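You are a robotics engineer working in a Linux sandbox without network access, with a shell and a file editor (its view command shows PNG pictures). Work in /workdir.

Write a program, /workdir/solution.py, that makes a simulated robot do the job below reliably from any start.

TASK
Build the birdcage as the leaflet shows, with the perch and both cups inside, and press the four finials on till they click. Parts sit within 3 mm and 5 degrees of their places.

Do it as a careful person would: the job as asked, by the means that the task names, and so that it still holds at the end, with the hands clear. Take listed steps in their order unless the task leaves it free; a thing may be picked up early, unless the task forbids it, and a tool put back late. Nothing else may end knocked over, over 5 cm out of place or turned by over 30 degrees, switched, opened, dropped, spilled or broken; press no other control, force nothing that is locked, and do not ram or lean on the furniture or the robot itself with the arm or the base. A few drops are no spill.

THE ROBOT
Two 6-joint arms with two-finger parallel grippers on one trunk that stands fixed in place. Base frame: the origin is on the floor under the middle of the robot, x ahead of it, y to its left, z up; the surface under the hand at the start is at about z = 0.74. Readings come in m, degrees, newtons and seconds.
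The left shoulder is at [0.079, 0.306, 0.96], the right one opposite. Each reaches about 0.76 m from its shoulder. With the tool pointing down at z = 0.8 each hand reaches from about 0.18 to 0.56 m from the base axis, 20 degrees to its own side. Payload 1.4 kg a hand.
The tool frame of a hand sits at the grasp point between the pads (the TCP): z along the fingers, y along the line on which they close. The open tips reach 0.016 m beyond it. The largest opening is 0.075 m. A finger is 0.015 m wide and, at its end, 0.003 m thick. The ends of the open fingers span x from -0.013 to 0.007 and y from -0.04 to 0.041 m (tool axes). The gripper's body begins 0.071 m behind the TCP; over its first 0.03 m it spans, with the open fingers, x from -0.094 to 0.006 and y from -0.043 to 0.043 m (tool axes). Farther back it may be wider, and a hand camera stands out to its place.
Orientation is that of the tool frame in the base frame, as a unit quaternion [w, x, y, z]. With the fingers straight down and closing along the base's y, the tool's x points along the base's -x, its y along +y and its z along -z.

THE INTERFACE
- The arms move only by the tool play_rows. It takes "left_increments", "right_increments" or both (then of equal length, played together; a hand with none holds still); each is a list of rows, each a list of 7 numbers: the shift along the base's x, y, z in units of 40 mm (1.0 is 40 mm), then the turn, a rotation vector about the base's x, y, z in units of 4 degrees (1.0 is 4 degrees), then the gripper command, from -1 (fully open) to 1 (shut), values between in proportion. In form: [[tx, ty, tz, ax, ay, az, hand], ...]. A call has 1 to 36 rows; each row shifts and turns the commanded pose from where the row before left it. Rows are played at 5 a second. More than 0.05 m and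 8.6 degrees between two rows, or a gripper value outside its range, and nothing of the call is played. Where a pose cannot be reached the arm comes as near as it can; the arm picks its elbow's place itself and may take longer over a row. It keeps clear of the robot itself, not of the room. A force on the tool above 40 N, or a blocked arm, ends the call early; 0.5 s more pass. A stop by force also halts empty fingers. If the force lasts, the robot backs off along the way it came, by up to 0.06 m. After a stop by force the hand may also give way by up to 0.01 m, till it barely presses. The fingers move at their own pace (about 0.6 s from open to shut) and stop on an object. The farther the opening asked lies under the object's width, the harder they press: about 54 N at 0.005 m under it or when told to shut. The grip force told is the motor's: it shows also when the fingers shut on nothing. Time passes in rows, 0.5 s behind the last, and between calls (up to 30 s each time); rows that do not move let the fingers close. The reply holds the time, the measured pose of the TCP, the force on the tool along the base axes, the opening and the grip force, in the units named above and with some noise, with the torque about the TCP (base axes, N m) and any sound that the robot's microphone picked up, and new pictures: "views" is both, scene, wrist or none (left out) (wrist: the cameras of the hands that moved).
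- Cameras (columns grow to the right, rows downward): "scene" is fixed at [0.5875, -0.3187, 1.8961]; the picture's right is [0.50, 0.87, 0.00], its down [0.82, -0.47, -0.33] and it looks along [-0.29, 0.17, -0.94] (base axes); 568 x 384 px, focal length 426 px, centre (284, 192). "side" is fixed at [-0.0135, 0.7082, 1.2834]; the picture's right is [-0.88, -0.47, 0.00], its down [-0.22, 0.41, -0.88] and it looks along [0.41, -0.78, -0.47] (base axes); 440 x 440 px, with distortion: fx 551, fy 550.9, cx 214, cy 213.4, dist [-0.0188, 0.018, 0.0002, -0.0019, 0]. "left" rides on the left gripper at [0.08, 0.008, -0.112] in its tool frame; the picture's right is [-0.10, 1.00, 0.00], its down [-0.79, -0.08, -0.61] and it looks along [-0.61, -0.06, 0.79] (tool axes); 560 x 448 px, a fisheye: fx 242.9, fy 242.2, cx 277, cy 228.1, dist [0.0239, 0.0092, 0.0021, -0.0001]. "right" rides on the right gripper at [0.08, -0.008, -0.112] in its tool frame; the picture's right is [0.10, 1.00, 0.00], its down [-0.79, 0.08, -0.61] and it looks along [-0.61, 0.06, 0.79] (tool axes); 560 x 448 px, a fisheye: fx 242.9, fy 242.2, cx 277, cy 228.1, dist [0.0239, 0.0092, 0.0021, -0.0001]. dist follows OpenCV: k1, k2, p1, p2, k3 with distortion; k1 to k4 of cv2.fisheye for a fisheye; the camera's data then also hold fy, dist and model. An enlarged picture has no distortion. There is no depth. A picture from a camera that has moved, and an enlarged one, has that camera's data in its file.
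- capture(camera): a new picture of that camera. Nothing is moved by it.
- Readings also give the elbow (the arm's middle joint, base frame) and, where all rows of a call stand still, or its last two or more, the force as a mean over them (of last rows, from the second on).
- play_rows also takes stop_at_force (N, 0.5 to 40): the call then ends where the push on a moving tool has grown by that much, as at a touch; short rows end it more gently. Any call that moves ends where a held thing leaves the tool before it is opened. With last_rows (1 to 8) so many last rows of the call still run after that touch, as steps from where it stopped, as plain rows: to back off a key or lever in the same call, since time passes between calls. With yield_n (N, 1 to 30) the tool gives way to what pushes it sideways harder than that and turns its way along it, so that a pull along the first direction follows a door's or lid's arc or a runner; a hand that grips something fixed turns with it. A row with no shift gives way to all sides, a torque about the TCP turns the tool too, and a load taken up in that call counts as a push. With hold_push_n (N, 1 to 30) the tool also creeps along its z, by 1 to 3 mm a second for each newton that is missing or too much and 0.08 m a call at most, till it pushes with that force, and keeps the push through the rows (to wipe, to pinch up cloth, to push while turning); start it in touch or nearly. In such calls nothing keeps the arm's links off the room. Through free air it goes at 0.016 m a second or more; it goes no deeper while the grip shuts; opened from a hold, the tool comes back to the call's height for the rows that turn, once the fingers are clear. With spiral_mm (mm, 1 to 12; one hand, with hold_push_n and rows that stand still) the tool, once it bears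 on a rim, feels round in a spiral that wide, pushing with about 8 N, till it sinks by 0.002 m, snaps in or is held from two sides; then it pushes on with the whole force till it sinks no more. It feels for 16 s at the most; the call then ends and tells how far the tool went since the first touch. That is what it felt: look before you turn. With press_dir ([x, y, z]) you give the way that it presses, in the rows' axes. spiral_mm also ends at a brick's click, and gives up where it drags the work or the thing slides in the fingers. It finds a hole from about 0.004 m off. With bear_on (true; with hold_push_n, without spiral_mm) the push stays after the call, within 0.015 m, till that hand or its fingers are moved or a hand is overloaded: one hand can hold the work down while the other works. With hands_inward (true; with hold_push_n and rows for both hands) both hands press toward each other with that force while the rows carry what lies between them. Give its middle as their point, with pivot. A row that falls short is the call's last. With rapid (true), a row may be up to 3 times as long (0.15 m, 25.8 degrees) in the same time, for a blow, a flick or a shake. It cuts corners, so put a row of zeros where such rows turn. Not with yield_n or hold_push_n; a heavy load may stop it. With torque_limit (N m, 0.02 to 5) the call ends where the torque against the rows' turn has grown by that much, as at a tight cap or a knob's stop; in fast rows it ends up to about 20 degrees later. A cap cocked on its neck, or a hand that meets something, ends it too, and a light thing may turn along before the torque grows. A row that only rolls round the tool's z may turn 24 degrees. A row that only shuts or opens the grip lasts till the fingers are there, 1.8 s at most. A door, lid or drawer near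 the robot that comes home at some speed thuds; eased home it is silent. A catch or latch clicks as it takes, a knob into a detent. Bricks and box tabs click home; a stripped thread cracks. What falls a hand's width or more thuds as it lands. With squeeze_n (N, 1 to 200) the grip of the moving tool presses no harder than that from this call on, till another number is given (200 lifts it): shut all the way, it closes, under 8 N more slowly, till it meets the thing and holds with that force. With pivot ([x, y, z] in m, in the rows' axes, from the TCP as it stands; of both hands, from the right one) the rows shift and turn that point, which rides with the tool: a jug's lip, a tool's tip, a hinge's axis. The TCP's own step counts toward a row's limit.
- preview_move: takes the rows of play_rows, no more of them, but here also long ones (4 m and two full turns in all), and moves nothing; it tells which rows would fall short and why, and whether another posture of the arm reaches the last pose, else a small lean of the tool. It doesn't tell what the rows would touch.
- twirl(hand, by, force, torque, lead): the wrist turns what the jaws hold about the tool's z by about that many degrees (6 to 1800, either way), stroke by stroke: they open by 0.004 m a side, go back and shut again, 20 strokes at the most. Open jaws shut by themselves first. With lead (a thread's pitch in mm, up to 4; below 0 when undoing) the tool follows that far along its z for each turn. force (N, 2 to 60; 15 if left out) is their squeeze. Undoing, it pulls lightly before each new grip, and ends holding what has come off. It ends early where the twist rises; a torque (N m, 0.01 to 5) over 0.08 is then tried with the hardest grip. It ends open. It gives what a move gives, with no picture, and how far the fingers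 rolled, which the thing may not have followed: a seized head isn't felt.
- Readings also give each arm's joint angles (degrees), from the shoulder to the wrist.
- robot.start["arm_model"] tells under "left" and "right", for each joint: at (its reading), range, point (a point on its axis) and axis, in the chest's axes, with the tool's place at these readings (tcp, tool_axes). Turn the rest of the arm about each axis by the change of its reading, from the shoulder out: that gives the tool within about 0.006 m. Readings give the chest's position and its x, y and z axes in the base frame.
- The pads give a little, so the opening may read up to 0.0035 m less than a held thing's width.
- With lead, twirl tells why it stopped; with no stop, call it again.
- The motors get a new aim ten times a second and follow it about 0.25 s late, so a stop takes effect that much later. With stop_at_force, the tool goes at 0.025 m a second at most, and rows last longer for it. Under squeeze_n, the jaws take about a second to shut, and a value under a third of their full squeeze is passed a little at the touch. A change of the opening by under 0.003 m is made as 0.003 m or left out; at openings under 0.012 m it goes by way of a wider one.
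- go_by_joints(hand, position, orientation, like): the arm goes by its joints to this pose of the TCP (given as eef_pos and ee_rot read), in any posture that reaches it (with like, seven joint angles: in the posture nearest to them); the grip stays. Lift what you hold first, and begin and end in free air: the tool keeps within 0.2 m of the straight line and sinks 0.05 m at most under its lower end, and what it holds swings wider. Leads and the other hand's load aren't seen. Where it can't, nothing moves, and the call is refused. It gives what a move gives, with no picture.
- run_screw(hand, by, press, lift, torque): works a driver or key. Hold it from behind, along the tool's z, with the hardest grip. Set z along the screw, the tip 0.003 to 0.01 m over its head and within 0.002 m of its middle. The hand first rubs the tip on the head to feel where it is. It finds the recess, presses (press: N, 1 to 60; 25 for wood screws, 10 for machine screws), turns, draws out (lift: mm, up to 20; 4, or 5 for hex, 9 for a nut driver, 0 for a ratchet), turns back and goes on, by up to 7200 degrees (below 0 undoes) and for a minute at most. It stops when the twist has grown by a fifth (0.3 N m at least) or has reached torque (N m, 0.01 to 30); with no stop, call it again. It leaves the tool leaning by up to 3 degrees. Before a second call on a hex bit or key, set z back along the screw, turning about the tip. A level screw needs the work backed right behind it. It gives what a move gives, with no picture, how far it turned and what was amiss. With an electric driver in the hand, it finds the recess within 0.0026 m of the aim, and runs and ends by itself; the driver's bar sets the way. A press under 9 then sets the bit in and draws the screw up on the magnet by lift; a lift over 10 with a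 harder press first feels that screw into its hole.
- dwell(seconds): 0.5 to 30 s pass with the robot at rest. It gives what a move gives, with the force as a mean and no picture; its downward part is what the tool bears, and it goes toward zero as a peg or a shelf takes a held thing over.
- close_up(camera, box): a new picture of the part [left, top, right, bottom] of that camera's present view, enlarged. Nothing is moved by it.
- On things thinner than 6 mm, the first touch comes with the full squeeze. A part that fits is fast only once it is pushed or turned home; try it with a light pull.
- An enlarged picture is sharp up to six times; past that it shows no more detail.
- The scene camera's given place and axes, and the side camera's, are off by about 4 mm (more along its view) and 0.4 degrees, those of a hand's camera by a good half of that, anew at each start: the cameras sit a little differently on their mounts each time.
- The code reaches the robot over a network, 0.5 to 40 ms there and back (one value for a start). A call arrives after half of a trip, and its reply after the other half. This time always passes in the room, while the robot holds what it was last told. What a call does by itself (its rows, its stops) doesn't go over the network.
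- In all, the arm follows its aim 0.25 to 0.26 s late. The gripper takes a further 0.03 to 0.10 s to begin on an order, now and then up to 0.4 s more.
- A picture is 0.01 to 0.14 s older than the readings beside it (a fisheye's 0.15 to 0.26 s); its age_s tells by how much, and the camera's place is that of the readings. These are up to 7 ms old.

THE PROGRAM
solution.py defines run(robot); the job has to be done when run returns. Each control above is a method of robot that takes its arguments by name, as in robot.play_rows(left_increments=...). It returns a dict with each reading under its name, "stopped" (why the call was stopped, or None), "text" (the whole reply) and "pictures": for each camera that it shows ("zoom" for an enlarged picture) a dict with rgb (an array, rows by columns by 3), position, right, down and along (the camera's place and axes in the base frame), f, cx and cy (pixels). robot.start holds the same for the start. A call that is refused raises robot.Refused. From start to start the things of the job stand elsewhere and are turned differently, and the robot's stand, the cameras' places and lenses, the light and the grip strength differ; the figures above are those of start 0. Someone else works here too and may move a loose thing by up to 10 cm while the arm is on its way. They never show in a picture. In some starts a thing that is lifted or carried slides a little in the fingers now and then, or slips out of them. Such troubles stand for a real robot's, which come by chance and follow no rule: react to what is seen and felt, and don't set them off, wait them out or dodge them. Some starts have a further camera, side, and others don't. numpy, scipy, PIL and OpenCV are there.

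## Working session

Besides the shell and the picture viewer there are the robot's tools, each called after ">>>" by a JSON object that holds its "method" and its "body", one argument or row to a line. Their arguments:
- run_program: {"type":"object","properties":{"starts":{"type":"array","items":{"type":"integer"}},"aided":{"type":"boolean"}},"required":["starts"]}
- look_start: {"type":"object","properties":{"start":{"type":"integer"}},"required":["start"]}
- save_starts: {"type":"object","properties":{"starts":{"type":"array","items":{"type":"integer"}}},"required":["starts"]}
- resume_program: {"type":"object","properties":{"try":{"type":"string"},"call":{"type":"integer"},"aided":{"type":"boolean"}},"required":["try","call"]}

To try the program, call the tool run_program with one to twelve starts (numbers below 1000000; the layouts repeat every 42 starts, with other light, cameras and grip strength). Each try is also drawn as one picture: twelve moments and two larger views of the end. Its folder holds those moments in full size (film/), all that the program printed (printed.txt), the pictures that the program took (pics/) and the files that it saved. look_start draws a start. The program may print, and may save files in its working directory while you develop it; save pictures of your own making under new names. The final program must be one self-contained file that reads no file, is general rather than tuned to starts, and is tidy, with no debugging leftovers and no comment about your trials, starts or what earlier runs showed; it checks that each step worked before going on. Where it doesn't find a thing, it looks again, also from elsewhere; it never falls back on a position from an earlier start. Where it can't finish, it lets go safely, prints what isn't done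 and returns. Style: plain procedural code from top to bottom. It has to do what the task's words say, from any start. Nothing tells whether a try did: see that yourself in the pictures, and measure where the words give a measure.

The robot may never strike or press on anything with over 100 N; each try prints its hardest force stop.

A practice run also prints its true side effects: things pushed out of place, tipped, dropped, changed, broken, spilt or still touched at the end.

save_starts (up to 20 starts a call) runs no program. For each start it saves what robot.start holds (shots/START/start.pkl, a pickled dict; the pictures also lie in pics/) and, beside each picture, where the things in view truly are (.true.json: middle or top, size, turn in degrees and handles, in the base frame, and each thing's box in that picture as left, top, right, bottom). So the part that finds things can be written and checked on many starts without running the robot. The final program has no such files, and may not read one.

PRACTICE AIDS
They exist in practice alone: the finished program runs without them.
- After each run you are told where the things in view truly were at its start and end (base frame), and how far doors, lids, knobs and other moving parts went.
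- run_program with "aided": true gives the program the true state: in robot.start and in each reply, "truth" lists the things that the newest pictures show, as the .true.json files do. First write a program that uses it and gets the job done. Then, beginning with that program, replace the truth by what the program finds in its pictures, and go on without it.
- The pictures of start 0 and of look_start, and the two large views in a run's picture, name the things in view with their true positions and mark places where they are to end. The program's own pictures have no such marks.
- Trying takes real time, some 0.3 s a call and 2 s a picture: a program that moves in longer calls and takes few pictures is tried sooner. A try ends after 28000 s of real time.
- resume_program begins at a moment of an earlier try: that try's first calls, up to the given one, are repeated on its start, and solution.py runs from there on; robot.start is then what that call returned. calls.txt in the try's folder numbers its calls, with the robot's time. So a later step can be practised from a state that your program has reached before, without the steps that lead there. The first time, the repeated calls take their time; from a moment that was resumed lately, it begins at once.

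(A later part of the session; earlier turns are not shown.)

```bash
cd /workdir; cat src/70_planning* src/75_handling*
```

```text
# ---------------------------------------------------------------- choosing grasps and places

HOVER = 0.05        # how far over a thing the open hand stops to look at it
CLEAR = 0.025       # how far over its seat's mouth a part is brought
TILTS = np.array([pointing(0, tilt) for tilt in np.arange(-180, 180, 5) * DEG])


def grasps_of(name, T, askew=False):
    """Tool poses in a thing's frame that close about level and come from above while it stands at T.

    Askew, they take no heed of how it is turned."""
    grip, upright = grip_of(name), turn(-rotation_of(T) * bool(askew))
    yaws = np.array([shift(grip['point']) @ upright @ turn(yaw * Z) for yaw in grip['yaws']])
    grasps = np.vstack(yaws[:, None] @ TILTS @ shift(-grip['pad']))
    tools = T @ grasps
    return grasps[(np.abs(tools[:, 2, 1]) < 0.27) & (tools[:, 2, 2] < -0.55)]


def ease(hand, tools, height):
    """How well tool poses, and the way up from them, suit an arm; below -5 they cannot be taken.

    An arm that is nearly stretched out has little reach in hand, and wobbles."""
    low, high = posture(hand, tools), posture(hand, shift(height * Z) @ tools)
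    free, elbow = np.minimum(leeway(low), leeway(high)), np.minimum(low[..., 2], high[..., 2])
    tilt = np.arctan2(-tools[..., 2, 0], -tools[..., 2, 2])
    score = np.minimum(free / (25 * DEG), 1) - 0.5 * (tilt / (45 * DEG) - 0.25) ** 2 - 2 * np.abs(tools[..., 2, 1])
    score -= (np.clip(62 * DEG - elbow, 0, 1) / (25 * DEG)) ** 2
    return np.where((free > 4 * DEG) & (np.abs(tilt) < 56 * DEG), score, -9)


def roominess(hand, tools, height, opening, bodies):
    """The same for the room round the hand."""
    lifts = np.array([shift(h * Z) for h in np.linspace(0, height, int(height / 0.03) + 2)])
    room = room_for(hand, posture(hand, lifts[:, None] @ tools), opening, bodies).min(0)
    return np.where(room > 2.5 * MM, np.minimum(room / (8 * MM), 1), -9)


def shunned(tools):
    """How like these tool poses are to grasps that have failed."""
    return sum(np.exp(-((tools - T) ** 2 * [1, 1, 1, 600]).sum((-1, -2)) / 0.6) for T in SPOILT)


def plan_move(name, goals, drop, costs=0.0, askew=0.0):
    """The best hand, grasp and goal for lifting a thing and lowering it by so much to a goal.

    Askew is how much wider the hand opens in order to pinch it whichever way it lies."""
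    start, goals, opening, plans = THINGS[name], np.array(goals), grip_of(name)['opening'] + askew, []
    for hand in ARMS:
        grasps = grasps_of(name, start, askew)
        grasps = grasps[ease(hand, start @ grasps, HOVER) > -5]
        score = ease(hand, goals[:, None] @ grasps, drop) - np.reshape(costs, (-1, 1))
        score += ease(hand, start @ grasps, HOVER) - np.minimum(0.7 * shunned(start @ grasps), 2.5)
        useful = np.nonzero(score.max(0) > -5)[0]
        if not len(useful):
            continue
        bodies = obstacles(name) if name == 'floor' else obstacles()
        score[:, useful] += roominess(hand, start @ grasps[useful], HOVER, opening, bodies)
        order = np.argsort(-score, axis=None)[:min((score > -4).sum(), 3000)]
        for first in range(0, len(order), 200):
            goal, grasp = np.unravel_index(order[first:first + 200], score.shape)
            total = score[goal, grasp] + roominess(hand, goals[goal] @ grasps[grasp], drop, opening, obstacles(name))
            k = total.argmax()
            if total[k] > -4:
                plans.append({'score': total[k], 'name': name, 'hand': hand, 'grasp': grasps[grasp[k]],
                              'goal': goals[goal[k]], 'askew': askew})
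                break
    return best_of(plans)


def best_of(plans):
    return max(filter(None, plans), key=lambda plan: plan['score'], default=None)


def approach_of(name):
    """How high over its seat a part arrives: a panel has to pass the posts' pins too."""
    return grip_of(name)['depth'] + CLEAR + (0.015 if name in PANELS else 0)


def reach(name, floors):
    """For floor poses and each of a part's seats, how well the best grasp suits both taking and fitting."""
    goals = floors[:, None, None] @ SEATS[kind_of(name)]
    result = np.full(goals.shape[:3], -9.0)
    for hand in ARMS:
        grasps = grasps_of(name, THINGS[name])
        taking = ease(hand, THINGS[name] @ grasps, HOVER)
        for grasp, score in zip(grasps[taking > -5], taking[taking > -5]):
            result = np.maximum(result, np.minimum(score, ease(hand, goals @ grasp, approach_of(name))))
    return result.max(-1)


def worst_reach(names, floors, free):
    """How well like parts can be shared out among these seats, judged by the hardest one."""
    table = [reach(name, floors) for name in names]
    return np.max([np.min([np.ones(len(floors))] + [row[:, k] for row, k in zip(table, order)], 0)
                   for order in itertools.permutations(free, len(names))], 0)


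def free_seats(name):
    taken = [T[:3, 3] for T in PLACED.values()] + [np.ones(3)]
    return [k for k, seat in enumerate(SEATS[kind_of(name)]) if norm(taken - seat[0, :3, 3]).min() > MM]


@contextlib.contextmanager
def imagining(floor, placed):
    """Plan as if the floor lay at this pose with these further parts, as {name: seat}, built in."""
    saved = dict(THINGS), dict(PLACED)
    PLACED.update(placed)
    THINGS.update({name: floor @ seat for name, seat in PLACED.items()}, floor=floor)
    yield
    for table, entries in zip((THINGS, PLACED), saved):
        table.clear()
        table.update(entries)


def rehearse(names, known):
    """Plans that fit all these parts, in the order whose hardest move is the easiest; none if they cannot be."""
    key = tuple((name, *free_seats(name)) for name in names)
    if key not in known:
        orders, floor = [], THINGS['floor']
        for name, k in [(name, k) for name in names for k in free_seats(name)]:
            plan = plan_move(name, floor @ SEATS[kind_of(name)][k], approach_of(name))
            if plan:
                with imagining(floor, {name: inv(floor) @ plan['goal']}):
                    orders.append([plan] + rehearse([like for like in names if like != name], known))
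        known[key] = max((plans for plans in orders if len(plans) == len(names)), key=merit, default=[])
    return known[key]


def merit(plans):
    scores = [plan['score'] for plan in plans] or [-9]
    return min(scores) + 0.1 * np.mean(scores)


def footprint(T, margin):
    """The floor's place and the room round it, as a body."""
    return bulk(((-106 - margin, -81 - margin, 0), (106 + margin, 81 + margin, 200))), T


def floor_places():
    """Poses in front of the robot where the floor would be clear of all big things."""
    floors = np.array([place(x, y, TABLE, yaw * DEG) for x in np.arange(0.28, 0.43, 0.02)
                       for y in np.arange(-0.2, 0.15, 0.02) for yaw in range(0, 360, 15)])
    balls = carried(floors, part_balls(SHAPES['floor']))
    room = gap(balls, bodies_of(name for name in THINGS if name not in ['floor', *CUPS, *FINIALS]))
    return floors[(room > 0.018) & (balls[..., 0].min(1) > 0.215)]


def rehearse_cage(floor):
    """The merit of the hardest step of building the cage on a floor that lies at this pose."""
    placed, merits = {}, []
    for step in (['perch'], POSTS, PANELS[:3], ['door panel'], ['roof']):
        with imagining(floor, placed):
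            plans = rehearse(step, {})
        placed.update({plan['name']: inv(floor) @ plan['goal'] for plan in plans})
        merits.append(merit(plans))
    return min(merits)


def work_place():
    """Where the floor should lie so that the arms can bring every part to its seat."""
    floors = floor_places()
    score = worst_reach(POSTS, floors, range(4))
    best = np.argsort(-score)[:150]
    floors, score = floors[best], score[best]
    for names in (['perch'], ['long panel'], ['door panel'], ['short panel 1', 'short panel 2'], ['roof']):
        score = np.minimum(score, worst_reach(names, floors, range(len(names))))
    score = np.minimum(score, [handiness(FINIALS[0], shift(-0.25 * Y) @ T[None], T)[0] for T in floors])
    score += [0.1 * np.clip((plan_move('floor', [T], 0.03) or {'score': 0})['score'] / 3, 0, 1) for T in floors]
    rehearsed = []
    for k in np.argsort(-score)[:10]:
        rehearsed.append((rehearse_cage(floors[k]), k))
        if max(rehearsed)[0] > 3.7 - 0.15 * len(rehearsed):
            break
    if max(rehearsed)[0] < -5:
        raise Trouble('there is no place to build the cage')
    return floors[max(rehearsed)[1]]


def plan_floor(goal):
    """Bring the floor to its place, or as near to it as one grasp allows."""
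    floors = floor_places()
    floors = floors[gap(carried(floors, part_balls(SHAPES['floor'])), bodies_of(CUPS + FINIALS)) > 0.012]
    costs = 1.5 + 4 * norm(floors[:, :3, 3] - goal[:3, 3]) + 0.7 * norm(floors[:, :3, 0] - goal[:3, 0])
    return plan_move('floor', [goal, *floors], 0.03, np.r_[0, costs])


def handiness(name, spots, floor):
    """How well a round part could be brought from each of these spots to the hardest of its seats."""
    grasps = np.array([[shift(grip_of(name)['point']) @ pointing(yaw * DEG, tilt * DEG) for yaw in range(0, 360, 30)]
                       for tilt in (0, 15, 30, 45)])
    result = []
    for hand in ARMS:
        taking = ease(hand, spots[:, None, None] @ grasps, HOVER).max(-1)
        fitting = ease(hand, floor @ SEATS[kind_of(name)][:, :1, None] @ grasps, approach_of(name)).max(-1)
        result.append(np.minimum(taking[:, None], fitting).max(-1))
    return np.max(result, 0).min(-1)


def room_round(name, floor):
    """What a small part has to keep out of: a cup the floor's place, a finial also the cage's shadow."""
    return footprint(floor, 70 if name in FINIALS else 15)


def lies(name):
    return THINGS[name][2, 2] < 0.7


def awkward(name, floor):
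    """Whether a cup or a finial has to be moved before it can be fitted."""
    T = THINGS[name]
    near = gap(carried(T, part_balls(shape_of(name))), [room_round(name, floor)]) < 0
    return lies(name) or near or footing(name, T)[2, 3] > TABLE or handiness(name, T[None], floor)[0] < 0.2


def plan_aside(name, floor):
    """Stand a cup or a finial on an open, handy spot; a finial that is hard to stand up is first laid handier."""
    spots = np.array([place(x, y, TABLE) for x in np.arange(0.24, 0.56, 0.04) for y in np.arange(-0.6, 0.45, 0.04)])
    balls = carried(spots, np.array([[0, 0, 0, 0.03]]))
    room = gap(balls, bodies_of(thing for thing in THINGS if thing != name))
    free = (room > 0.012) & (gap(balls, [room_round(name, floor)]) > 0)
    spots, room = spots[free], room[free]
    cost = 0.5 * norm(spots[:, :3, 3] - THINGS[name][:3, 3]) + 8 * np.maximum(0.04 - room, 0)
    cost += np.minimum(2 * (0.7 - np.minimum(handiness(name, spots, floor), 0.7)), 2)
    spots = np.vstack(spots[:, None] @ [turn(yaw * DEG * Z) for yaw in range(0, 360, 30)])
    cost = np.repeat(cost, 12)
    leans = np.array([0, 10, 20] if lies(name) else [0]) * DEG
    rests = np.array([shift(lying(name)[2, 3] * np.sin(lean) * Z) @ turn(lean * Y) for lean in leans])
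    plan = plan_move(name, np.vstack(spots[:, None] @ rests), 0.03, np.ravel(cost[:, None] + 2 * leans))
    if not lies(name) or plan and plan['score'] > 1.5:
        return plan
    grasps, laid = grasps_of(name, lying(name)), spots @ lying(name)
    grasps = grasps[(rests[-1] @ grasps)[:, 2, 2] < -0.55]
    handy = np.max([np.minimum(ease(hand, laid[:, None] @ grasps, HOVER),
                               ease(hand, (spots @ rests[-1])[:, None] @ grasps, 0.03)).max(-1) for hand in ARMS], 0)
    cost += 2 * (1 - np.maximum(handy, -1)) + (norm(spots[:, :3, 3] - THINGS[name][:3, 3]) < 0.05)
    return best_of([plan, plan_move(name, laid, 0.03, cost)]) or plan_move(name, laid, 0.03, cost, 0.011)


def plan_pull(goal):
    """Where the floor cannot be gripped: how to draw it nearer by a recess, along a line through its middle."""
    floor, bodies, plans = THINGS['floor'], obstacles('floor'), []
    turns = np.array([pointing(yaw * DEG, tilt * DEG) for yaw in ROUND for tilt in (0, 10, 20, 30, 40)])
    for (x, y), length, hand in itertools.product(RECESSES.values(), (-0.1, -0.06, 0.06, 0.1), ARMS):
        way = floor[:3, :3] @ unit(np.array([x, y, 0.0])) * length
        if gap(carried(shift(way) @ floor, part_balls(SHAPES['floor'])), bodies[1:]) < 0.01:
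            continue
        tools = shift(apply(floor, (x * MM, y * MM, (FLOOR_TOP - 6) * MM))) @ turns @ shift(-FINGERTIP)
        score = np.min([ease(hand, T, HOVER) + roominess(hand, T, HOVER, 0, bodies)
                        for T in (tools, shift(way) @ tools)], 0)
        if score.max() > -4:
            plans.append({'score': score.max() + 30 * way @ unit(goal[:3, 3] - floor[:3, 3]), 'hand': hand,
                          'hook': inv(floor) @ tools[score.argmax()], 'way': way})
    return best_of(plans)


# ---------------------------------------------------------------- taking and setting down

def settle(robot, hand, T, tolerance):
    """Creep to a true tool pose against the joints' friction."""
    for _ in range(3):
        if norm(true_tool(hand)[:3, 3] - T[:3, 3]) > tolerance:
            play(robot, hand, [aimed(hand) + 0.6 * (posture(hand, T) - joints(hand, ARMS[hand]['read']))])


def commanded(hand):
    return true_tool(hand, aimed(hand))


def nudge(robot, hand, move, step=0.01, **options):
    """Move the commanded pose by a motion of the world, which keeps its lead over the friction."""
    T = commanded(hand)
    return play(robot, hand, paced(hand, [aimed(hand), *posture(hand, between(T, move @ T, 4))], step), **options)


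def levers(hand):
    """How far the tool rises for a radian of each joint."""
    heights = frames(hand, aimed(hand) + 1e-6 * np.eye(7, 6))[-1][:, 2, 3]
    return (heights[:6] - heights[6]) / 1e-6


def give(hand):
    """How far the soft joints give for each newton that the hand presses down with."""
    return (levers(hand) ** 2 / STIFFNESS).sum()


def press_down(robot, hand, depth, force):
    """Lower the hand by up to this depth, in small steps, till it bears with this force."""
    longest = np.clip(7 * give(hand), 1.5 * MM, 3.5 * MM)
    for step in np.diff(np.linspace(0, depth, int(np.ceil(max(depth, 0) / longest)) + 1)):
        if ARMS[hand]['force'][2] > force:
            break
        if play(robot, hand, posture(hand, between(commanded(hand), shift(-step * Z) @ commanded(hand), 2))):
            break


def unload(robot, hand):
    """Take back the push that the soft joints store."""
    if ARMS[hand]['force'][2] > 4:
        nudge(robot, hand, shift((ARMS[hand]['force'][2] - 2) * give(hand) * Z), 0.005)


def see(robot, hand, names, slack, least=0.4):
    """Find things with a hand's camera, small ones also in a close-up."""
    cam, points = snapshot(robot, hand), corners_of(bodies_of(names))
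    cams = [cam] if np.ptp(points, axis=0).max() > 0.06 else [cam, enlarged(robot, hand, cam, points)]
    if not locate(hand, cams, names, slack, least):
        lose(names[0])


def see_rest(robot, hand, name, T):
    """Look closely at how a small part near this pose has come to rest; gives its pose, or None."""
    rests, guess = rests_of(name)[1], footing(name, T)
    favour = np.array([0.2 * (angle((guess @ rest)[:3, 2], T[:3, 2]) < 30 * DEG) for rest in rests])
    variants = [[(shape_of(name), rest)] for rest in rests]
    share, k, found = examine(robot, hand, snapshot(robot, hand), guess, variants, favour)
    return found @ rests[k] if share > 0.45 else None


def lose(name):
    """Forget a thing that is not where it was, with what stands on it, so that it is looked for anew."""
    for gone in cage() if name == 'floor' else ['rack', *racked()] if name in racked() else [name]:
        del THINGS[gone]
    raise Trouble(f'the {name} is not where it was')


def cage():
    return ['floor', *PLACED]


def see_load(hand, cams, slack=0.0):
    """Find how the load sits between the fingers: about as it was gripped, unless it has clearly slid or swung.

    Slack (mm) is given with pictures of the other hand. Only those show how far it has slid down."""
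    arm, tool = ARMS[hand], true_tool(hand)
    name, screens = arm['load'][0], [PLATFORM] + [(part, shift(-3 * MM * Z) @ T) for part, T in bodies_of(THINGS)]
    pad, T = tool @ shift(grip_of(name)['pad']), tool @ arm['gripped']

    def seen(drop, shifts, turns):
        twists = np.vstack([freedom(pad, np.hypot(shifts, slack), np.hypot(turns, slack / 3)),
                            freedom(T, turns=(0, 0, 3 * (name == 'roof')))])
        found = fit(cams, [(shape_of(name), shift(-drop * Z) @ T)], twists, screens)
        pose = found['move'] @ shift(-drop * Z) @ T
        possible = not drop or found['count'] > 25 and pose[2, 3] > arm['plan']['goal'][2, 3] - 5 * MM
        return found['share'] * possible, inv(tool) @ pose

    share, held = seen(0, (1, 0.4, 1), (0.5, 1, 0.5))
    if share < (0.72 if slack else 0.62):
        drops, shifts = ((0.002, 0.01, 0.02), (3, 0.6, 3)) if slack else ((0, 0), (1.6, 0.6, 1))
        slid = max((seen(drop, shifts, (1.2, 5, 1.2)) for drop in drops), key=lambda s: s[0])
        if slid[0] > max(share + (0.05 if slack else 0.12), 0.45):
            share, held = slid
            arm['gripped'] = held
    if share > 0.3:
        arm['load'] = (name, held)
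    if share > 0.55 and (slack or name == 'roof'):
        arm['gripped'] = held


def take(robot, plan):
    """Come down on a thing, looking on the way, grip it and lift it."""
    name, hand, grasp = plan['name'], plan['hand'], plan['grasp']
    arm, grip = ARMS[hand], grip_of(name)
    park(robot, other(hand))
    arm['grip'] = 1 - 2 * (grip['opening'] + plan['askew']) / WIDEST
    travel(robot, hand, posture(hand, shift(HOVER * Z) @ THINGS[name] @ grasp))
    if name in loose() and len(rests_of(name)[1]) > 1:
        expected = THINGS.pop(name)
        seen = see_rest(robot, hand, name, expected)
        if seen is not None:
            THINGS[name] = seen
        if seen is None or angle(seen[:3, 2], expected[:3, 2]) > 20 * DEG:
            raise Trouble(f'the {name} does not lie as it seemed')
    see(robot, hand, [name] + [n for n in ['rack', *racked()] if name in racked() and n != name], 2.5)
    line(robot, hand, shift(0.022 * Z) @ THINGS[name] @ grasp)
    see(robot, hand, [name], 1.0, 0.25 if name in racked() else 0.4)
    line(robot, hand, THINGS[name] @ grasp, 0.01)
    settle(robot, hand, THINGS[name] @ grasp, MM)
    held = inv(true_tool(hand)) @ THINGS[name]
    set_grip(robot, hand, 0, squeeze_n=grip['squeeze'])
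    if abs(arm['opening'] - grip['width'] + MM) > 3.5 * MM + plan['askew']:
        set_grip(robot, hand, grip['opening'] + plan['askew'], squeeze_n=200)
        nudge(robot, hand, shift(HOVER * Z))
        lose(name)
    arm['gripped'] = shift((held - inv(grasp))[:3, 3] * [1, 0, 1]) @ inv(grasp)
    arm['load'] = (name, arm['gripped'])
    arm['plan'] = dict(plan, start=THINGS.pop(name), tries=0)
    if nudge(robot, hand, shift(grip['lift'] * Z)):
        raise Trouble(f'the {name} does not lift')
    if name in FALLEN:
        draw_back(robot, hand)


def let_go(robot, hand, T):
    """Open the hand, leaving its load at T, and draw it up."""
    arm = ARMS[hand]
    unload(robot, hand)
    name, arm['load'] = arm['load'][0], None
    THINGS[name] = T
    set_grip(robot, hand, grip_of(name)['opening'], squeeze_n=200)
    nudge(robot, hand, shift(0.03 * Z), 0.012)


def set_down(robot, hand, goal):
    """Carry the load to a place on the table or in the rack, and let it go there once it stands."""
    arm, name = ARMS[hand], ARMS[hand]['load'][0]
    travel(robot, hand, posture(hand, shift(0.035 * Z) @ goal @ inv(arm['load'][1])))
    cams, over = [snapshot(robot, hand)], 0.02 if name in IN_RACK else 0.003
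    if name in IN_RACK:
        locate(hand, cams, ['rack', *racked()], 0.5)
    see_load(hand, cams)
    for attempt in range(12 if name in IN_RACK else 1):
        stray = RNG.normal(size=3) * [1, 1, 0] * min(attempt, 2) * MM
        line(robot, hand, shift(over * Z + stray) @ goal @ inv(arm['load'][1]), 0.008)
        press_down(robot, hand, over + 0.02, 3)
        if load_pose(hand)[2, 3] < goal[2, 3] + 6 * MM:
            break
    let_go(robot, hand, goal)


def put_down(robot, hand, goal):
    """Set the load on the table, and look at how it has come to rest."""
    name = ARMS[hand]['load'][0]
    set_down(robot, hand, goal)
    if name in CUPS + FINIALS:
        seen = see_rest(robot, hand, name, THINGS.pop(name))
        if seen is not None:
            THINGS[name] = seen
    else:
        see(robot, hand, [name], 3)


def pull_floor(robot, plan):
    """Hook the fingertips into a recess and slide the floor over the table; it then has to be found anew."""
    hand = plan['hand']
    park(robot, other(hand))
    ARMS[hand]['grip'] = 1 - 2 * 0.004 / WIDEST
    travel(robot, hand, posture(hand, shift(0.03 * Z) @ THINGS['floor'] @ plan['hook']))
    see(robot, hand, ['floor'], 2.5)
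    line(robot, hand, THINGS['floor'] @ plan['hook'], 0.008)
    settle(robot, hand, THINGS['floor'] @ plan['hook'], MM)
    del THINGS['floor']
    nudge(robot, hand, shift(plan['way']), 0.006, stop_at_force=25)
    nudge(robot, hand, shift(-0.008 * unit(plan['way'])))
    nudge(robot, hand, shift(HOVER * Z))
    line(robot, hand, shift(0.03 * Z) @ commanded(hand))


def draw_back(robot, hand):
    """Raise a hand, with what it holds, till it is clear of everything."""
    arm = ARMS[hand]
    unload(robot, hand)
    heights = np.arange(0, 0.2, 0.01)
    q = posture(hand, np.array([shift(h * Z) for h in heights]) @ commanded(hand))
    count = np.argmax(np.r_[leeway(q) < 0, True])
    room = room_for(hand, q[:count], arm['opening'], surroundings(hand), arm['load']) if count else [0]
    height = heights[np.argmax(np.minimum(room, 0.012))]
    if height and nudge(robot, hand, shift(height * Z), stop_at_force=20) and arm['load']:
        let_go(robot, hand, load_pose(hand))        # it is stuck fast
```

```bash
cd /workdir; cat src/80_fitting* src/55_looking*
```

```text
# ---------------------------------------------------------------- fitting parts into the cage

SUNK = 4.2 * MM     # a point this far under the rim has entered its mouth


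def nearest_post(point):
    return min(POSTS, key=lambda post: norm(PLACED[post][:3, 3] - point))


def entries_of(name, seat, sense=1):
    """How a part enters its seat: its pose on the floor at each mouth, its point that leads, the parts it meets.

    A part with several mouths to find is held at a slant, in either sense, so that it finds them one by one."""
    depth = grip_of(name)['depth']
    if name in PANELS:
        half = shape_of(name)['blocks'][0, 1, 0]
        corners, slant, inset = np.array([half * X, -half * X]), 0.009 / (2 * half) * Y, 0.8 * MM
    elif name == 'roof':
        corners, slant, inset = np.c_[sorted(CORNERS), np.zeros(4)] * MM, 2 * DEG * X - 2.9 * DEG * Y, 0
    else:
        lead = -depth * Z * (name in ['perch', *POSTS])
        return [(shift(depth * Z) @ seat, lead, [nearest_post(seat[:3, 3]), 'roof'] if name in FINIALS else [])]
    return [(seat @ shift(depth * Z + corner - inset * unit(corner)) @ turn(sense * slant) @ shift(-corner), corner,
             [nearest_post(apply(seat, corner))]) for corner in sense * corners]


def height_over(hand, pose, point=(0, 0, 0)):
    """How far a point of the load is above where it would be at this pose on the floor."""
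    return apply(load_pose(hand), point)[2] - apply(THINGS['floor'] @ pose, point)[2]


def see_cage(robot, eyes, point=None):
    """Find the cage with these hands' cameras, with close-ups of a point on it; gives the pictures."""
    cams = []
    for eye in eyes:
        views = [snapshot(robot, eye)]
        if point is not None:
            around = apply(THINGS['floor'], point) + 0.012 * np.vstack([np.eye(3), -np.eye(3)])
            views.append(enlarged(robot, eye, views[0], around))
        if cams:
            locate(eye, views, cage(), 0, 0.45)
        elif not locate(eye, views, cage(), 1.0, 0.33):
            lose('floor')
        cams += views
    return cams


def move_load(hand, way):
    """Correct where the load is taken to be."""
    arm = ARMS[hand]
    arm['gripped'] = inv(true_tool(hand)) @ shift(way) @ load_pose(hand)
    arm['load'] = (arm['load'][0], arm['gripped'])


def feel_length(robot, hand, pose, point):
    """The load stands on the rim of its mouth: that tells how far it really reaches out of the fingers."""
    arm = ARMS[hand]
    see_cage(robot, [hand])
    if abs(height_over(hand, pose, point)) > 5 * MM:
        arm['load'] = (arm['load'][0], inv(arm['plan']['grasp']))
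    if height_over(hand, pose, point) < -6 * MM:
        raise Trouble(f'the {arm["load"][0]} does not touch where it should')
    move_load(hand, -height_over(hand, pose, point) * Z)


def touch_rim(robot, hand, pose, point):
    """Lower the load a little beside its mouth till it touches."""
    beside = RNG.choice((-6.5, 6.5)) * MM * true_tool(hand)[:3, 1] * [1, 1, 0]
    line(robot, hand, shift(beside + 0.022 * Z) @ THINGS['floor'] @ pose @ inv(ARMS[hand]['load'][1]), 0.008)
    press_down(robot, hand, 0.03 + 7 * give(hand), 7)
    feel_length(robot, hand, pose, point)


def miss(robot, hand, eyes, pose, point, met):
    """Look how far sideways the load's leading point is off its mouth."""
    cams = see_cage(robot, eyes, apply(pose, point))
    mouth, felt = apply(THINGS['floor'] @ pose, point), height_over(hand, pose, point)
    see_load(hand, cams, 2.0 * (eyes != [hand]))
    if eyes == [hand]:      # its own eye tells the direction of the point, and the touch has told its height
        view = cams[0]['T'][:3, 3] - apply(load_pose(hand), point)
        move_load(hand, view / view[2] * (felt - height_over(hand, pose, point)))
    if met:
        screens = bodies_of(name for name in cage() if name not in met) + load_bodies(hand)
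        found = fit(cams, bodies_of(met), freedom(THINGS[met[0]], (0.4, 0.4, 0.3), (0.5, 0.5, 1)), screens)
        mouth = apply(found['move'], mouth) if found['share'] > 0.35 else mouth
    return (apply(load_pose(hand), point) - mouth) * [1, 1, 0]


def peck(robot, hand, pose, point, sideways, up, down):
    """Lift the load, move it sideways, turn it about its point to match the pose, and lower it again."""
    T = commanded(hand) @ ARMS[hand]['load'][1]
    T = shift(sideways) @ about(apply(T, point), rotation_of(THINGS['floor'] @ pose @ inv(T))) @ commanded(hand)
    heights = np.r_[up, np.linspace(up, up - down, int(down / 0.0017) + 2)]
    play(robot, hand, posture(hand, np.array([shift(h * Z) @ T for h in heights])))


def feel_in(robot, hand, eyes, pose, point, met):
    """Try again and again, looking at each miss, till the load's point sinks into its mouth.

    Later tries stray on purpose, along the line on which the eyes are least to be trusted."""
    arm, name, watched, stray = ARMS[hand], ARMS[hand]['load'][0], eyes != [hand], np.zeros(3)
    across = unit(true_tool(hand)[:3, 1] * [1, 1, 0])
    unsure, outward = across if watched else np.cross(across, Z), (THINGS['floor'] @ pose)[:3, :3] @ unit(point)
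    for attempt, amount in enumerate((0, 0, 0, 1, -1, 2, -2, 0, 3, -3, 1.5, -1.5, 0.5)):
        off = miss(robot, hand, eyes, pose, point, met)
        short = name in PANELS and off @ outward < -3 * MM
        if height_over(hand, pose, point) < -SUNK and norm(off) < 7 * MM and not short:
            return
        if height_over(hand, pose, point) < -0.015:
            break
        up = max(0.0025 - height_over(hand, pose, point), 0.003) + max(arm['force'][2], 0) * give(hand)
        borne = attempt or arm['force'][2] > 5
        if borne and watched:       # a push on one corner bends the wrist aside, so measure with it lifted off
            peck(robot, hand, pose, point, np.zeros(3), up + 0.002, 0.002)
            off, borne = miss(robot, hand, eyes, pose, point, met), False
        before, stray = stray, (amount * unsure + RNG.normal(size=3) * [1, 1, 0] * 0.04 * attempt) * MM
        if borne:
            peck(robot, hand, pose, point, stray - before - 0.9 * (off - before), up, 0.007)
        else:
            peck(robot, hand, pose, point, stray - off, 0, np.clip(height_over(hand, pose, point) + 0.002, 0, 0.008))
        press_down(robot, hand, height_over(hand, pose, point) + 0.007, 7)
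        if not watched and height_over(hand, pose, point) < -SUNK:
            return
        if not watched and height_over(hand, pose, point) > 2.5 * MM and arm['force'][2] > 7:
            feel_length(robot, hand, pose, point)
    raise Trouble(f'the {name} does not go in')


def slide_home(robot, hand, eye, seat):
    """Lower a part that has entered till it sits; where it sticks, ease it and line it up anew."""
    arm, name = ARMS[hand], ARMS[hand]['load'][0]
    near_enough = (6 if name in PANELS else 3) * MM
    for _ in range(4):
        height = height_over(hand, seat)
        if name in PANELS + ['roof']:
            level = shift((height + commanded(hand)[2, 3] - true_tool(hand)[2, 3]) * Z) @ THINGS['floor'] @ seat
            nudge(robot, hand, level @ inv(commanded(hand) @ arm['load'][1]))
        if height > 0.02:
            nudge(robot, hand, shift((0.006 - height) * Z), 0.008, stop_at_force=14)
        press_down(robot, hand, height_over(hand, seat) + 0.004 + 8 * give(hand), 8)
        if name != 'roof' and height_over(hand, seat) < near_enough:
            return
        sideways = -miss(robot, hand, [eye], seat, np.zeros(3), [])
        if height_over(hand, seat) < near_enough:
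            return
        unload(robot, hand)
        peck(robot, hand, seat, np.zeros(3), sideways * min(1, 1.5 * MM / (norm(sideways) + 1e-9)), 0.003, 0.002)
    raise Trouble(f'the {name} does not go home')


def press_till_click(robot, hand, seat):
    """Press a finial straight down on its pin, harder and harder, till its catch is heard."""
    arm, lowest = ARMS[hand], true_tool(hand)[2, 3] - height_over(hand, seat) - 0.002
    press_down(robot, hand, true_tool(hand)[2, 3] - lowest, 4)
    start, height, clicked = commanded(hand), true_tool(hand)[2, 3], False
    for push in range(4, 60, 4):
        if clicked or arm['force'][2] > 33 or true_tool(hand)[2, 3] < lowest - 8 * give(hand):
            break
        clicked = 'snap' in arm['heard']
        sunk = posture(hand, shift((true_tool(hand)[2, 3] - height) * Z) @ start)
        if play(robot, hand, [sunk - push * levers(hand) / STIFFNESS] * 2):
            break
    play(robot, hand, [posture(hand, shift((true_tool(hand)[2, 3] - height) * Z) @ start)] * 2)
    if 'snap' not in arm['heard']:
        raise Trouble(f'the {arm["load"][0]} does not click')


def watch(robot, hand, seat):
    """Have the free hand look at the top of the cage from the side, best face on to a seat; false if it cannot."""
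    eye, (name, held), goal = other(hand), ARMS[hand]['load'], THINGS['floor'] @ seat
    middle = apply(THINGS['floor'], (0, 0, 0.15))
    options = viewpoints(eye, (middle + goal[:3, 3] * [1, 1, 0] + middle * [0, 0, 1]) / 2, (0.17, 0.21, 0.25, 0.3),
                         0.04, (30, 45, 60, 75))
    lowered = arm_bodies(hand, posture(hand, goal @ inv(held)))
    options = options[room_for(eye, options, WIDEST, lowered) > 0.04] if len(options) else options
    if not len(options):
        return False
    places = (true_tool(eye, options) @ ARMS[eye]['mount'])[:, :3, 3]
    mouths = np.array([apply(THINGS['floor'] @ pose, point) for pose, point, _ in entries_of(name, seat)])
    screens = lowered + [PLATFORM] + bodies_of(thing for thing in THINGS if thing not in cage())
    view = unit(places - mouths.mean(0))
    score = np.minimum(leeway(options), 0.4) - 2 * norm(places - middle) - 0.15 * np.abs(options[:, 5])
    score -= np.abs(view[:, 2] - 0.45) + [hidden(lens, mouths, screens).mean() for lens in places]
    score += (name in PANELS) * np.minimum(np.abs(view @ goal[:3, 1]), 0.75)
    travel(robot, eye, options[np.argmax(score + RNG.normal(size=len(score)) * 0.02)])
    return True


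def check_seat(robot, eye, name):
    """Look whether a part that was let go is in its seat; if not, it counts as loose again."""
    cams = see_cage(robot, [eye])
    screens = bodies_of(part for part in cage() if part != name)
    middle = corners_of(bodies_of([name])).mean(0)
    near = fit(cams, bodies_of([name]), freedom(shift(middle), (1, 1, 1.5), (0.7, 0.7, 1)), screens)
    if near['count'] < 25 or near['share'] > 0.5:
        return
    wide = freedom(shift(middle), (2, 2, 4), (7, 7, 3))
    far = max((fit(cams, bodies_of([name]), wide, screens) for _ in range(3)), key=lambda found: found['share'])
    way = np.maximum(apply(far['move'], middle) - middle, [-1, -1, 0])      # it cannot have sunk
    off = norm(way) > 6 * MM or norm(rotation_of(far['move'])) > 5 * DEG
    if off and far['share'] > max(near['share'] + 0.2, 0.5) or near['share'] < 0.25 and (off or far['share'] < 0.35):
        del PLACED[name]
        FALLEN.add(name)
        THINGS[name] = far['move'] @ THINGS[name]
        if far['share'] <= 0.5:
            del THINGS[name]
        raise Trouble(f'the {name} does not sit right')


def fit_load(robot, hand, seat):
    """Bring the load to its seat, which is given on the floor, and fit it there.

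    A hand sees a panel edge on, and the roof hides the cage from it, so for these the other hand watches."""
    arm, name, eyes = ARMS[hand], ARMS[hand]['load'][0], [hand]
    travel(robot, hand, posture(hand, shift(approach_of(name) * Z) @ THINGS['floor'] @ seat @ inv(arm['load'][1])))
    if name in PANELS + ['roof'] and watch(robot, hand, seat):
        eyes = [other(hand)] + [hand] * (name in PANELS)
    if hand not in eyes:
        see_load(hand, [snapshot(robot, hand)])
    see_load(hand, see_cage(robot, eyes), 3.5 * (eyes != [hand]))
    above = shift((0.027 if name in PANELS else 0.007) * Z) @ THINGS['floor']
    entries = max((entries_of(name, seat, sense) for sense in (1, -1)),
                  key=lambda entries: leeway(posture(hand, above @ entries[0][0] @ inv(arm['load'][1]))))
    if eyes == [hand]:
        touch_rim(robot, hand, *entries[0][:2])
    else:
        line(robot, hand, above @ entries[0][0] @ inv(arm['load'][1]), 0.008)
    arm['heard'] = ''
    for entry in entries:
        feel_in(robot, hand, eyes, *entry)
    if name in FINIALS:
        press_till_click(robot, hand, seat)
    else:
        slide_home(robot, hand, eyes[0], seat)
    let_go(robot, hand, THINGS['floor'] @ seat)
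    PLACED[name] = seat
    check_seat(robot, eyes[0], name)


# ---------------------------------------------------------------- looking with a hand's camera

def enlarged(robot, name, cam, points):
    """A close-up of a camera's view that holds these points."""
    pixels = project(cam, points)
    rows, columns = cam['rgb'].shape[:2]
    aspect, least = (np.array([columns / rows, 1]), 26) if name == 'scene' else (np.ones(2), 42)
    half = min(max((np.ptp(pixels, axis=0) / aspect).max() / 2 + 6, least), rows / 2.7) * aspect
    middle = np.clip((pixels.min(0) + pixels.max(0)) / 2, half, [columns, rows] - half)
    reply = robot.close_up(camera=name, box=[int(v) for v in (*(middle - half), *(middle + half))])
    return dict(camera(reply['pictures']['zoom']), T=cam['T'], screens=cam['screens'])


def corners_of(bodies):
    return np.vstack([apply(T, s['corners']) for part, T in bodies for s in part['solids']])


def mount(hand, cams):
    """Give pictures of a hand the camera's true place, and the fingers and other arm as screens."""
    arm, tool = ARMS[hand], true_tool(hand)
    fingers = dict(finger_shape(arm['opening'] / MM / 2), blur=1.5 * MM)
    for cam in cams:
        cam.update(T=tool @ arm['mount'], screens=[(fingers, tool)] + arm_bodies(other(hand)))
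    return cams


def snapshot(robot, hand):
    cam = camera(robot.capture(camera=hand)['pictures'][hand])
    ARMS[hand]['read'] = cam['T'] @ inv(ARMS[hand]['told mount'])
    return mount(hand, [cam])[0]


def find_mount(hand, picture):
    """Where a hand's camera really sits, from the open fingers in its picture."""
    arm, cam = ARMS[hand], camera(picture)
    arm['told mount'] = cam['T'] = inv(arm['read']) @ cam['T']
    fits = [fit([cam], [(finger_shape(37.45), np.eye(4))], freedom(cam['T'], [2.5] * 3, [0.25] * 3)) for _ in range(3)]
    arm['mount'] = inv(max(fits, key=lambda f: f['share'])['move']) @ cam['T']


def error_slopes(hand):
    """The twist of the true tool for a unit of each error."""
    e, back = ARMS[hand]['error'], inv(true_tool(hand))
    moves = [true_tool(hand, error=e + 1e-6 * step) @ back for step in np.eye(len(e))]
    return np.array([np.r_[T[:3, 3], T[2, 1], T[0, 2], T[1, 0]] for T in moves]).T / 1e-6


def forget_nearby(hand):
    """What was learnt about the error nearby fades as the arm moves on."""
    arm, q = ARMS[hand], joints(hand, ARMS[hand]['read'])
    keep = np.r_[np.ones(18), [np.exp(-norm(q - arm['looked from']) - 0.01)] * 6]
    arm['error'] = arm['error'] * keep
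    arm['doubt'] = arm['doubt'] * np.outer(keep, keep) + np.diag((1 - keep ** 2) * ERROR_SPREAD ** 2)
    arm['looked from'] = q


def locate(hand, cams, names, slack, least=0.4):
    """Fit things to a hand's pictures, and share the correction between the arm's errors and their place.

    Slack is how far (mm) the things may have slid on the table, all together."""
    arm = ARMS[hand]
    forget_nearby(hand)
    mount(hand, cams)
    bodies, slopes = bodies_of(names), error_slopes(hand)
    middle = corners_of(bodies).mean(0)
    size = norm((corners_of(bodies) - middle)[:, :2]).max()
    own = freedom(shift(middle), (slack, slack, 0), (0, 0, min(slack * MM / size / DEG, 15)))
    spread = slopes @ arm['doubt'] @ slopes.T + own.T @ own
    twists = np.linalg.cholesky(spread).T
    screens = [PLATFORM] + bodies_of(name for name in THINGS if name not in names)
    screens += load_bodies(hand) + load_bodies(other(hand))
    found = fit(cams, bodies, twists, screens)
    for scale in (1.6, 3, 2.2):
        wider = fit(cams, bodies, twists * scale, screens) if found['share'] < 0.6 else found
        found = wider if wider['share'] > found['share'] + 0.015 * scale else found
    if found['share'] < least:
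        return False
    seen = np.linalg.solve(spread, found['twist'])
    slid = twist(own.T @ own @ seen)
    tool = slid @ inv(found['move']) @ true_tool(hand)
    gain = arm['doubt'] @ slopes.T @ inv(spread)
    arm['error'] = arm['error'] - arm['doubt'] @ slopes.T @ seen
    arm['doubt'] = arm['doubt'] - gain @ (spread - found['unsure'].T @ found['unsure']) @ gain.T
    for _ in range(2):
        rest = inv(true_tool(hand)) @ tool
        arm['error'][18:] += np.r_[rest[:3, 3], rotation_of(rest)]
    for name in names:
        THINGS[name] = slid @ THINGS[name]
    mount(hand, cams)
    return True


def viewpoints(hand, point, distances, room, tilts=(-15, 0, 15, 30, 45)):
    """Clear postures from which the hand looks at a point."""
    poses = [shift(point) @ pointing(yaw, tilt) @ shift(0, 0, -d) for yaw in np.arange(24) * 15 * DEG
             for tilt in np.array(tilts) * DEG for d in distances]
    q = posture(hand, np.array(poses))
    q = q[leeway(q) > 10 * DEG]
    return q[room_for(hand, q, WIDEST, surroundings(hand)) > room] if len(q) else q


def calibrate(robot, hand, sights):
    """Learn an arm's errors by looking at things whose places are known, from postures far apart."""
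    used = []
    for names, slack in sights:
        options = viewpoints(hand, corners_of(bodies_of(names)).mean(0), (0.15, 0.2, 0.25), 0.045)
        options = options[np.abs(options[:, 5]) < 75 * DEG]
        if len(options):
            apart = np.min([norm((options - q) * [1, 1, 1, 1, 1, 0.5]) for q in used], 0) if used else leeway(options)
            travel(robot, hand, options[apart.argmax()])
            if locate(hand, [snapshot(robot, hand)], names, slack):
                used.append(aimed(hand))
    if not used:
        lose('floor')
```

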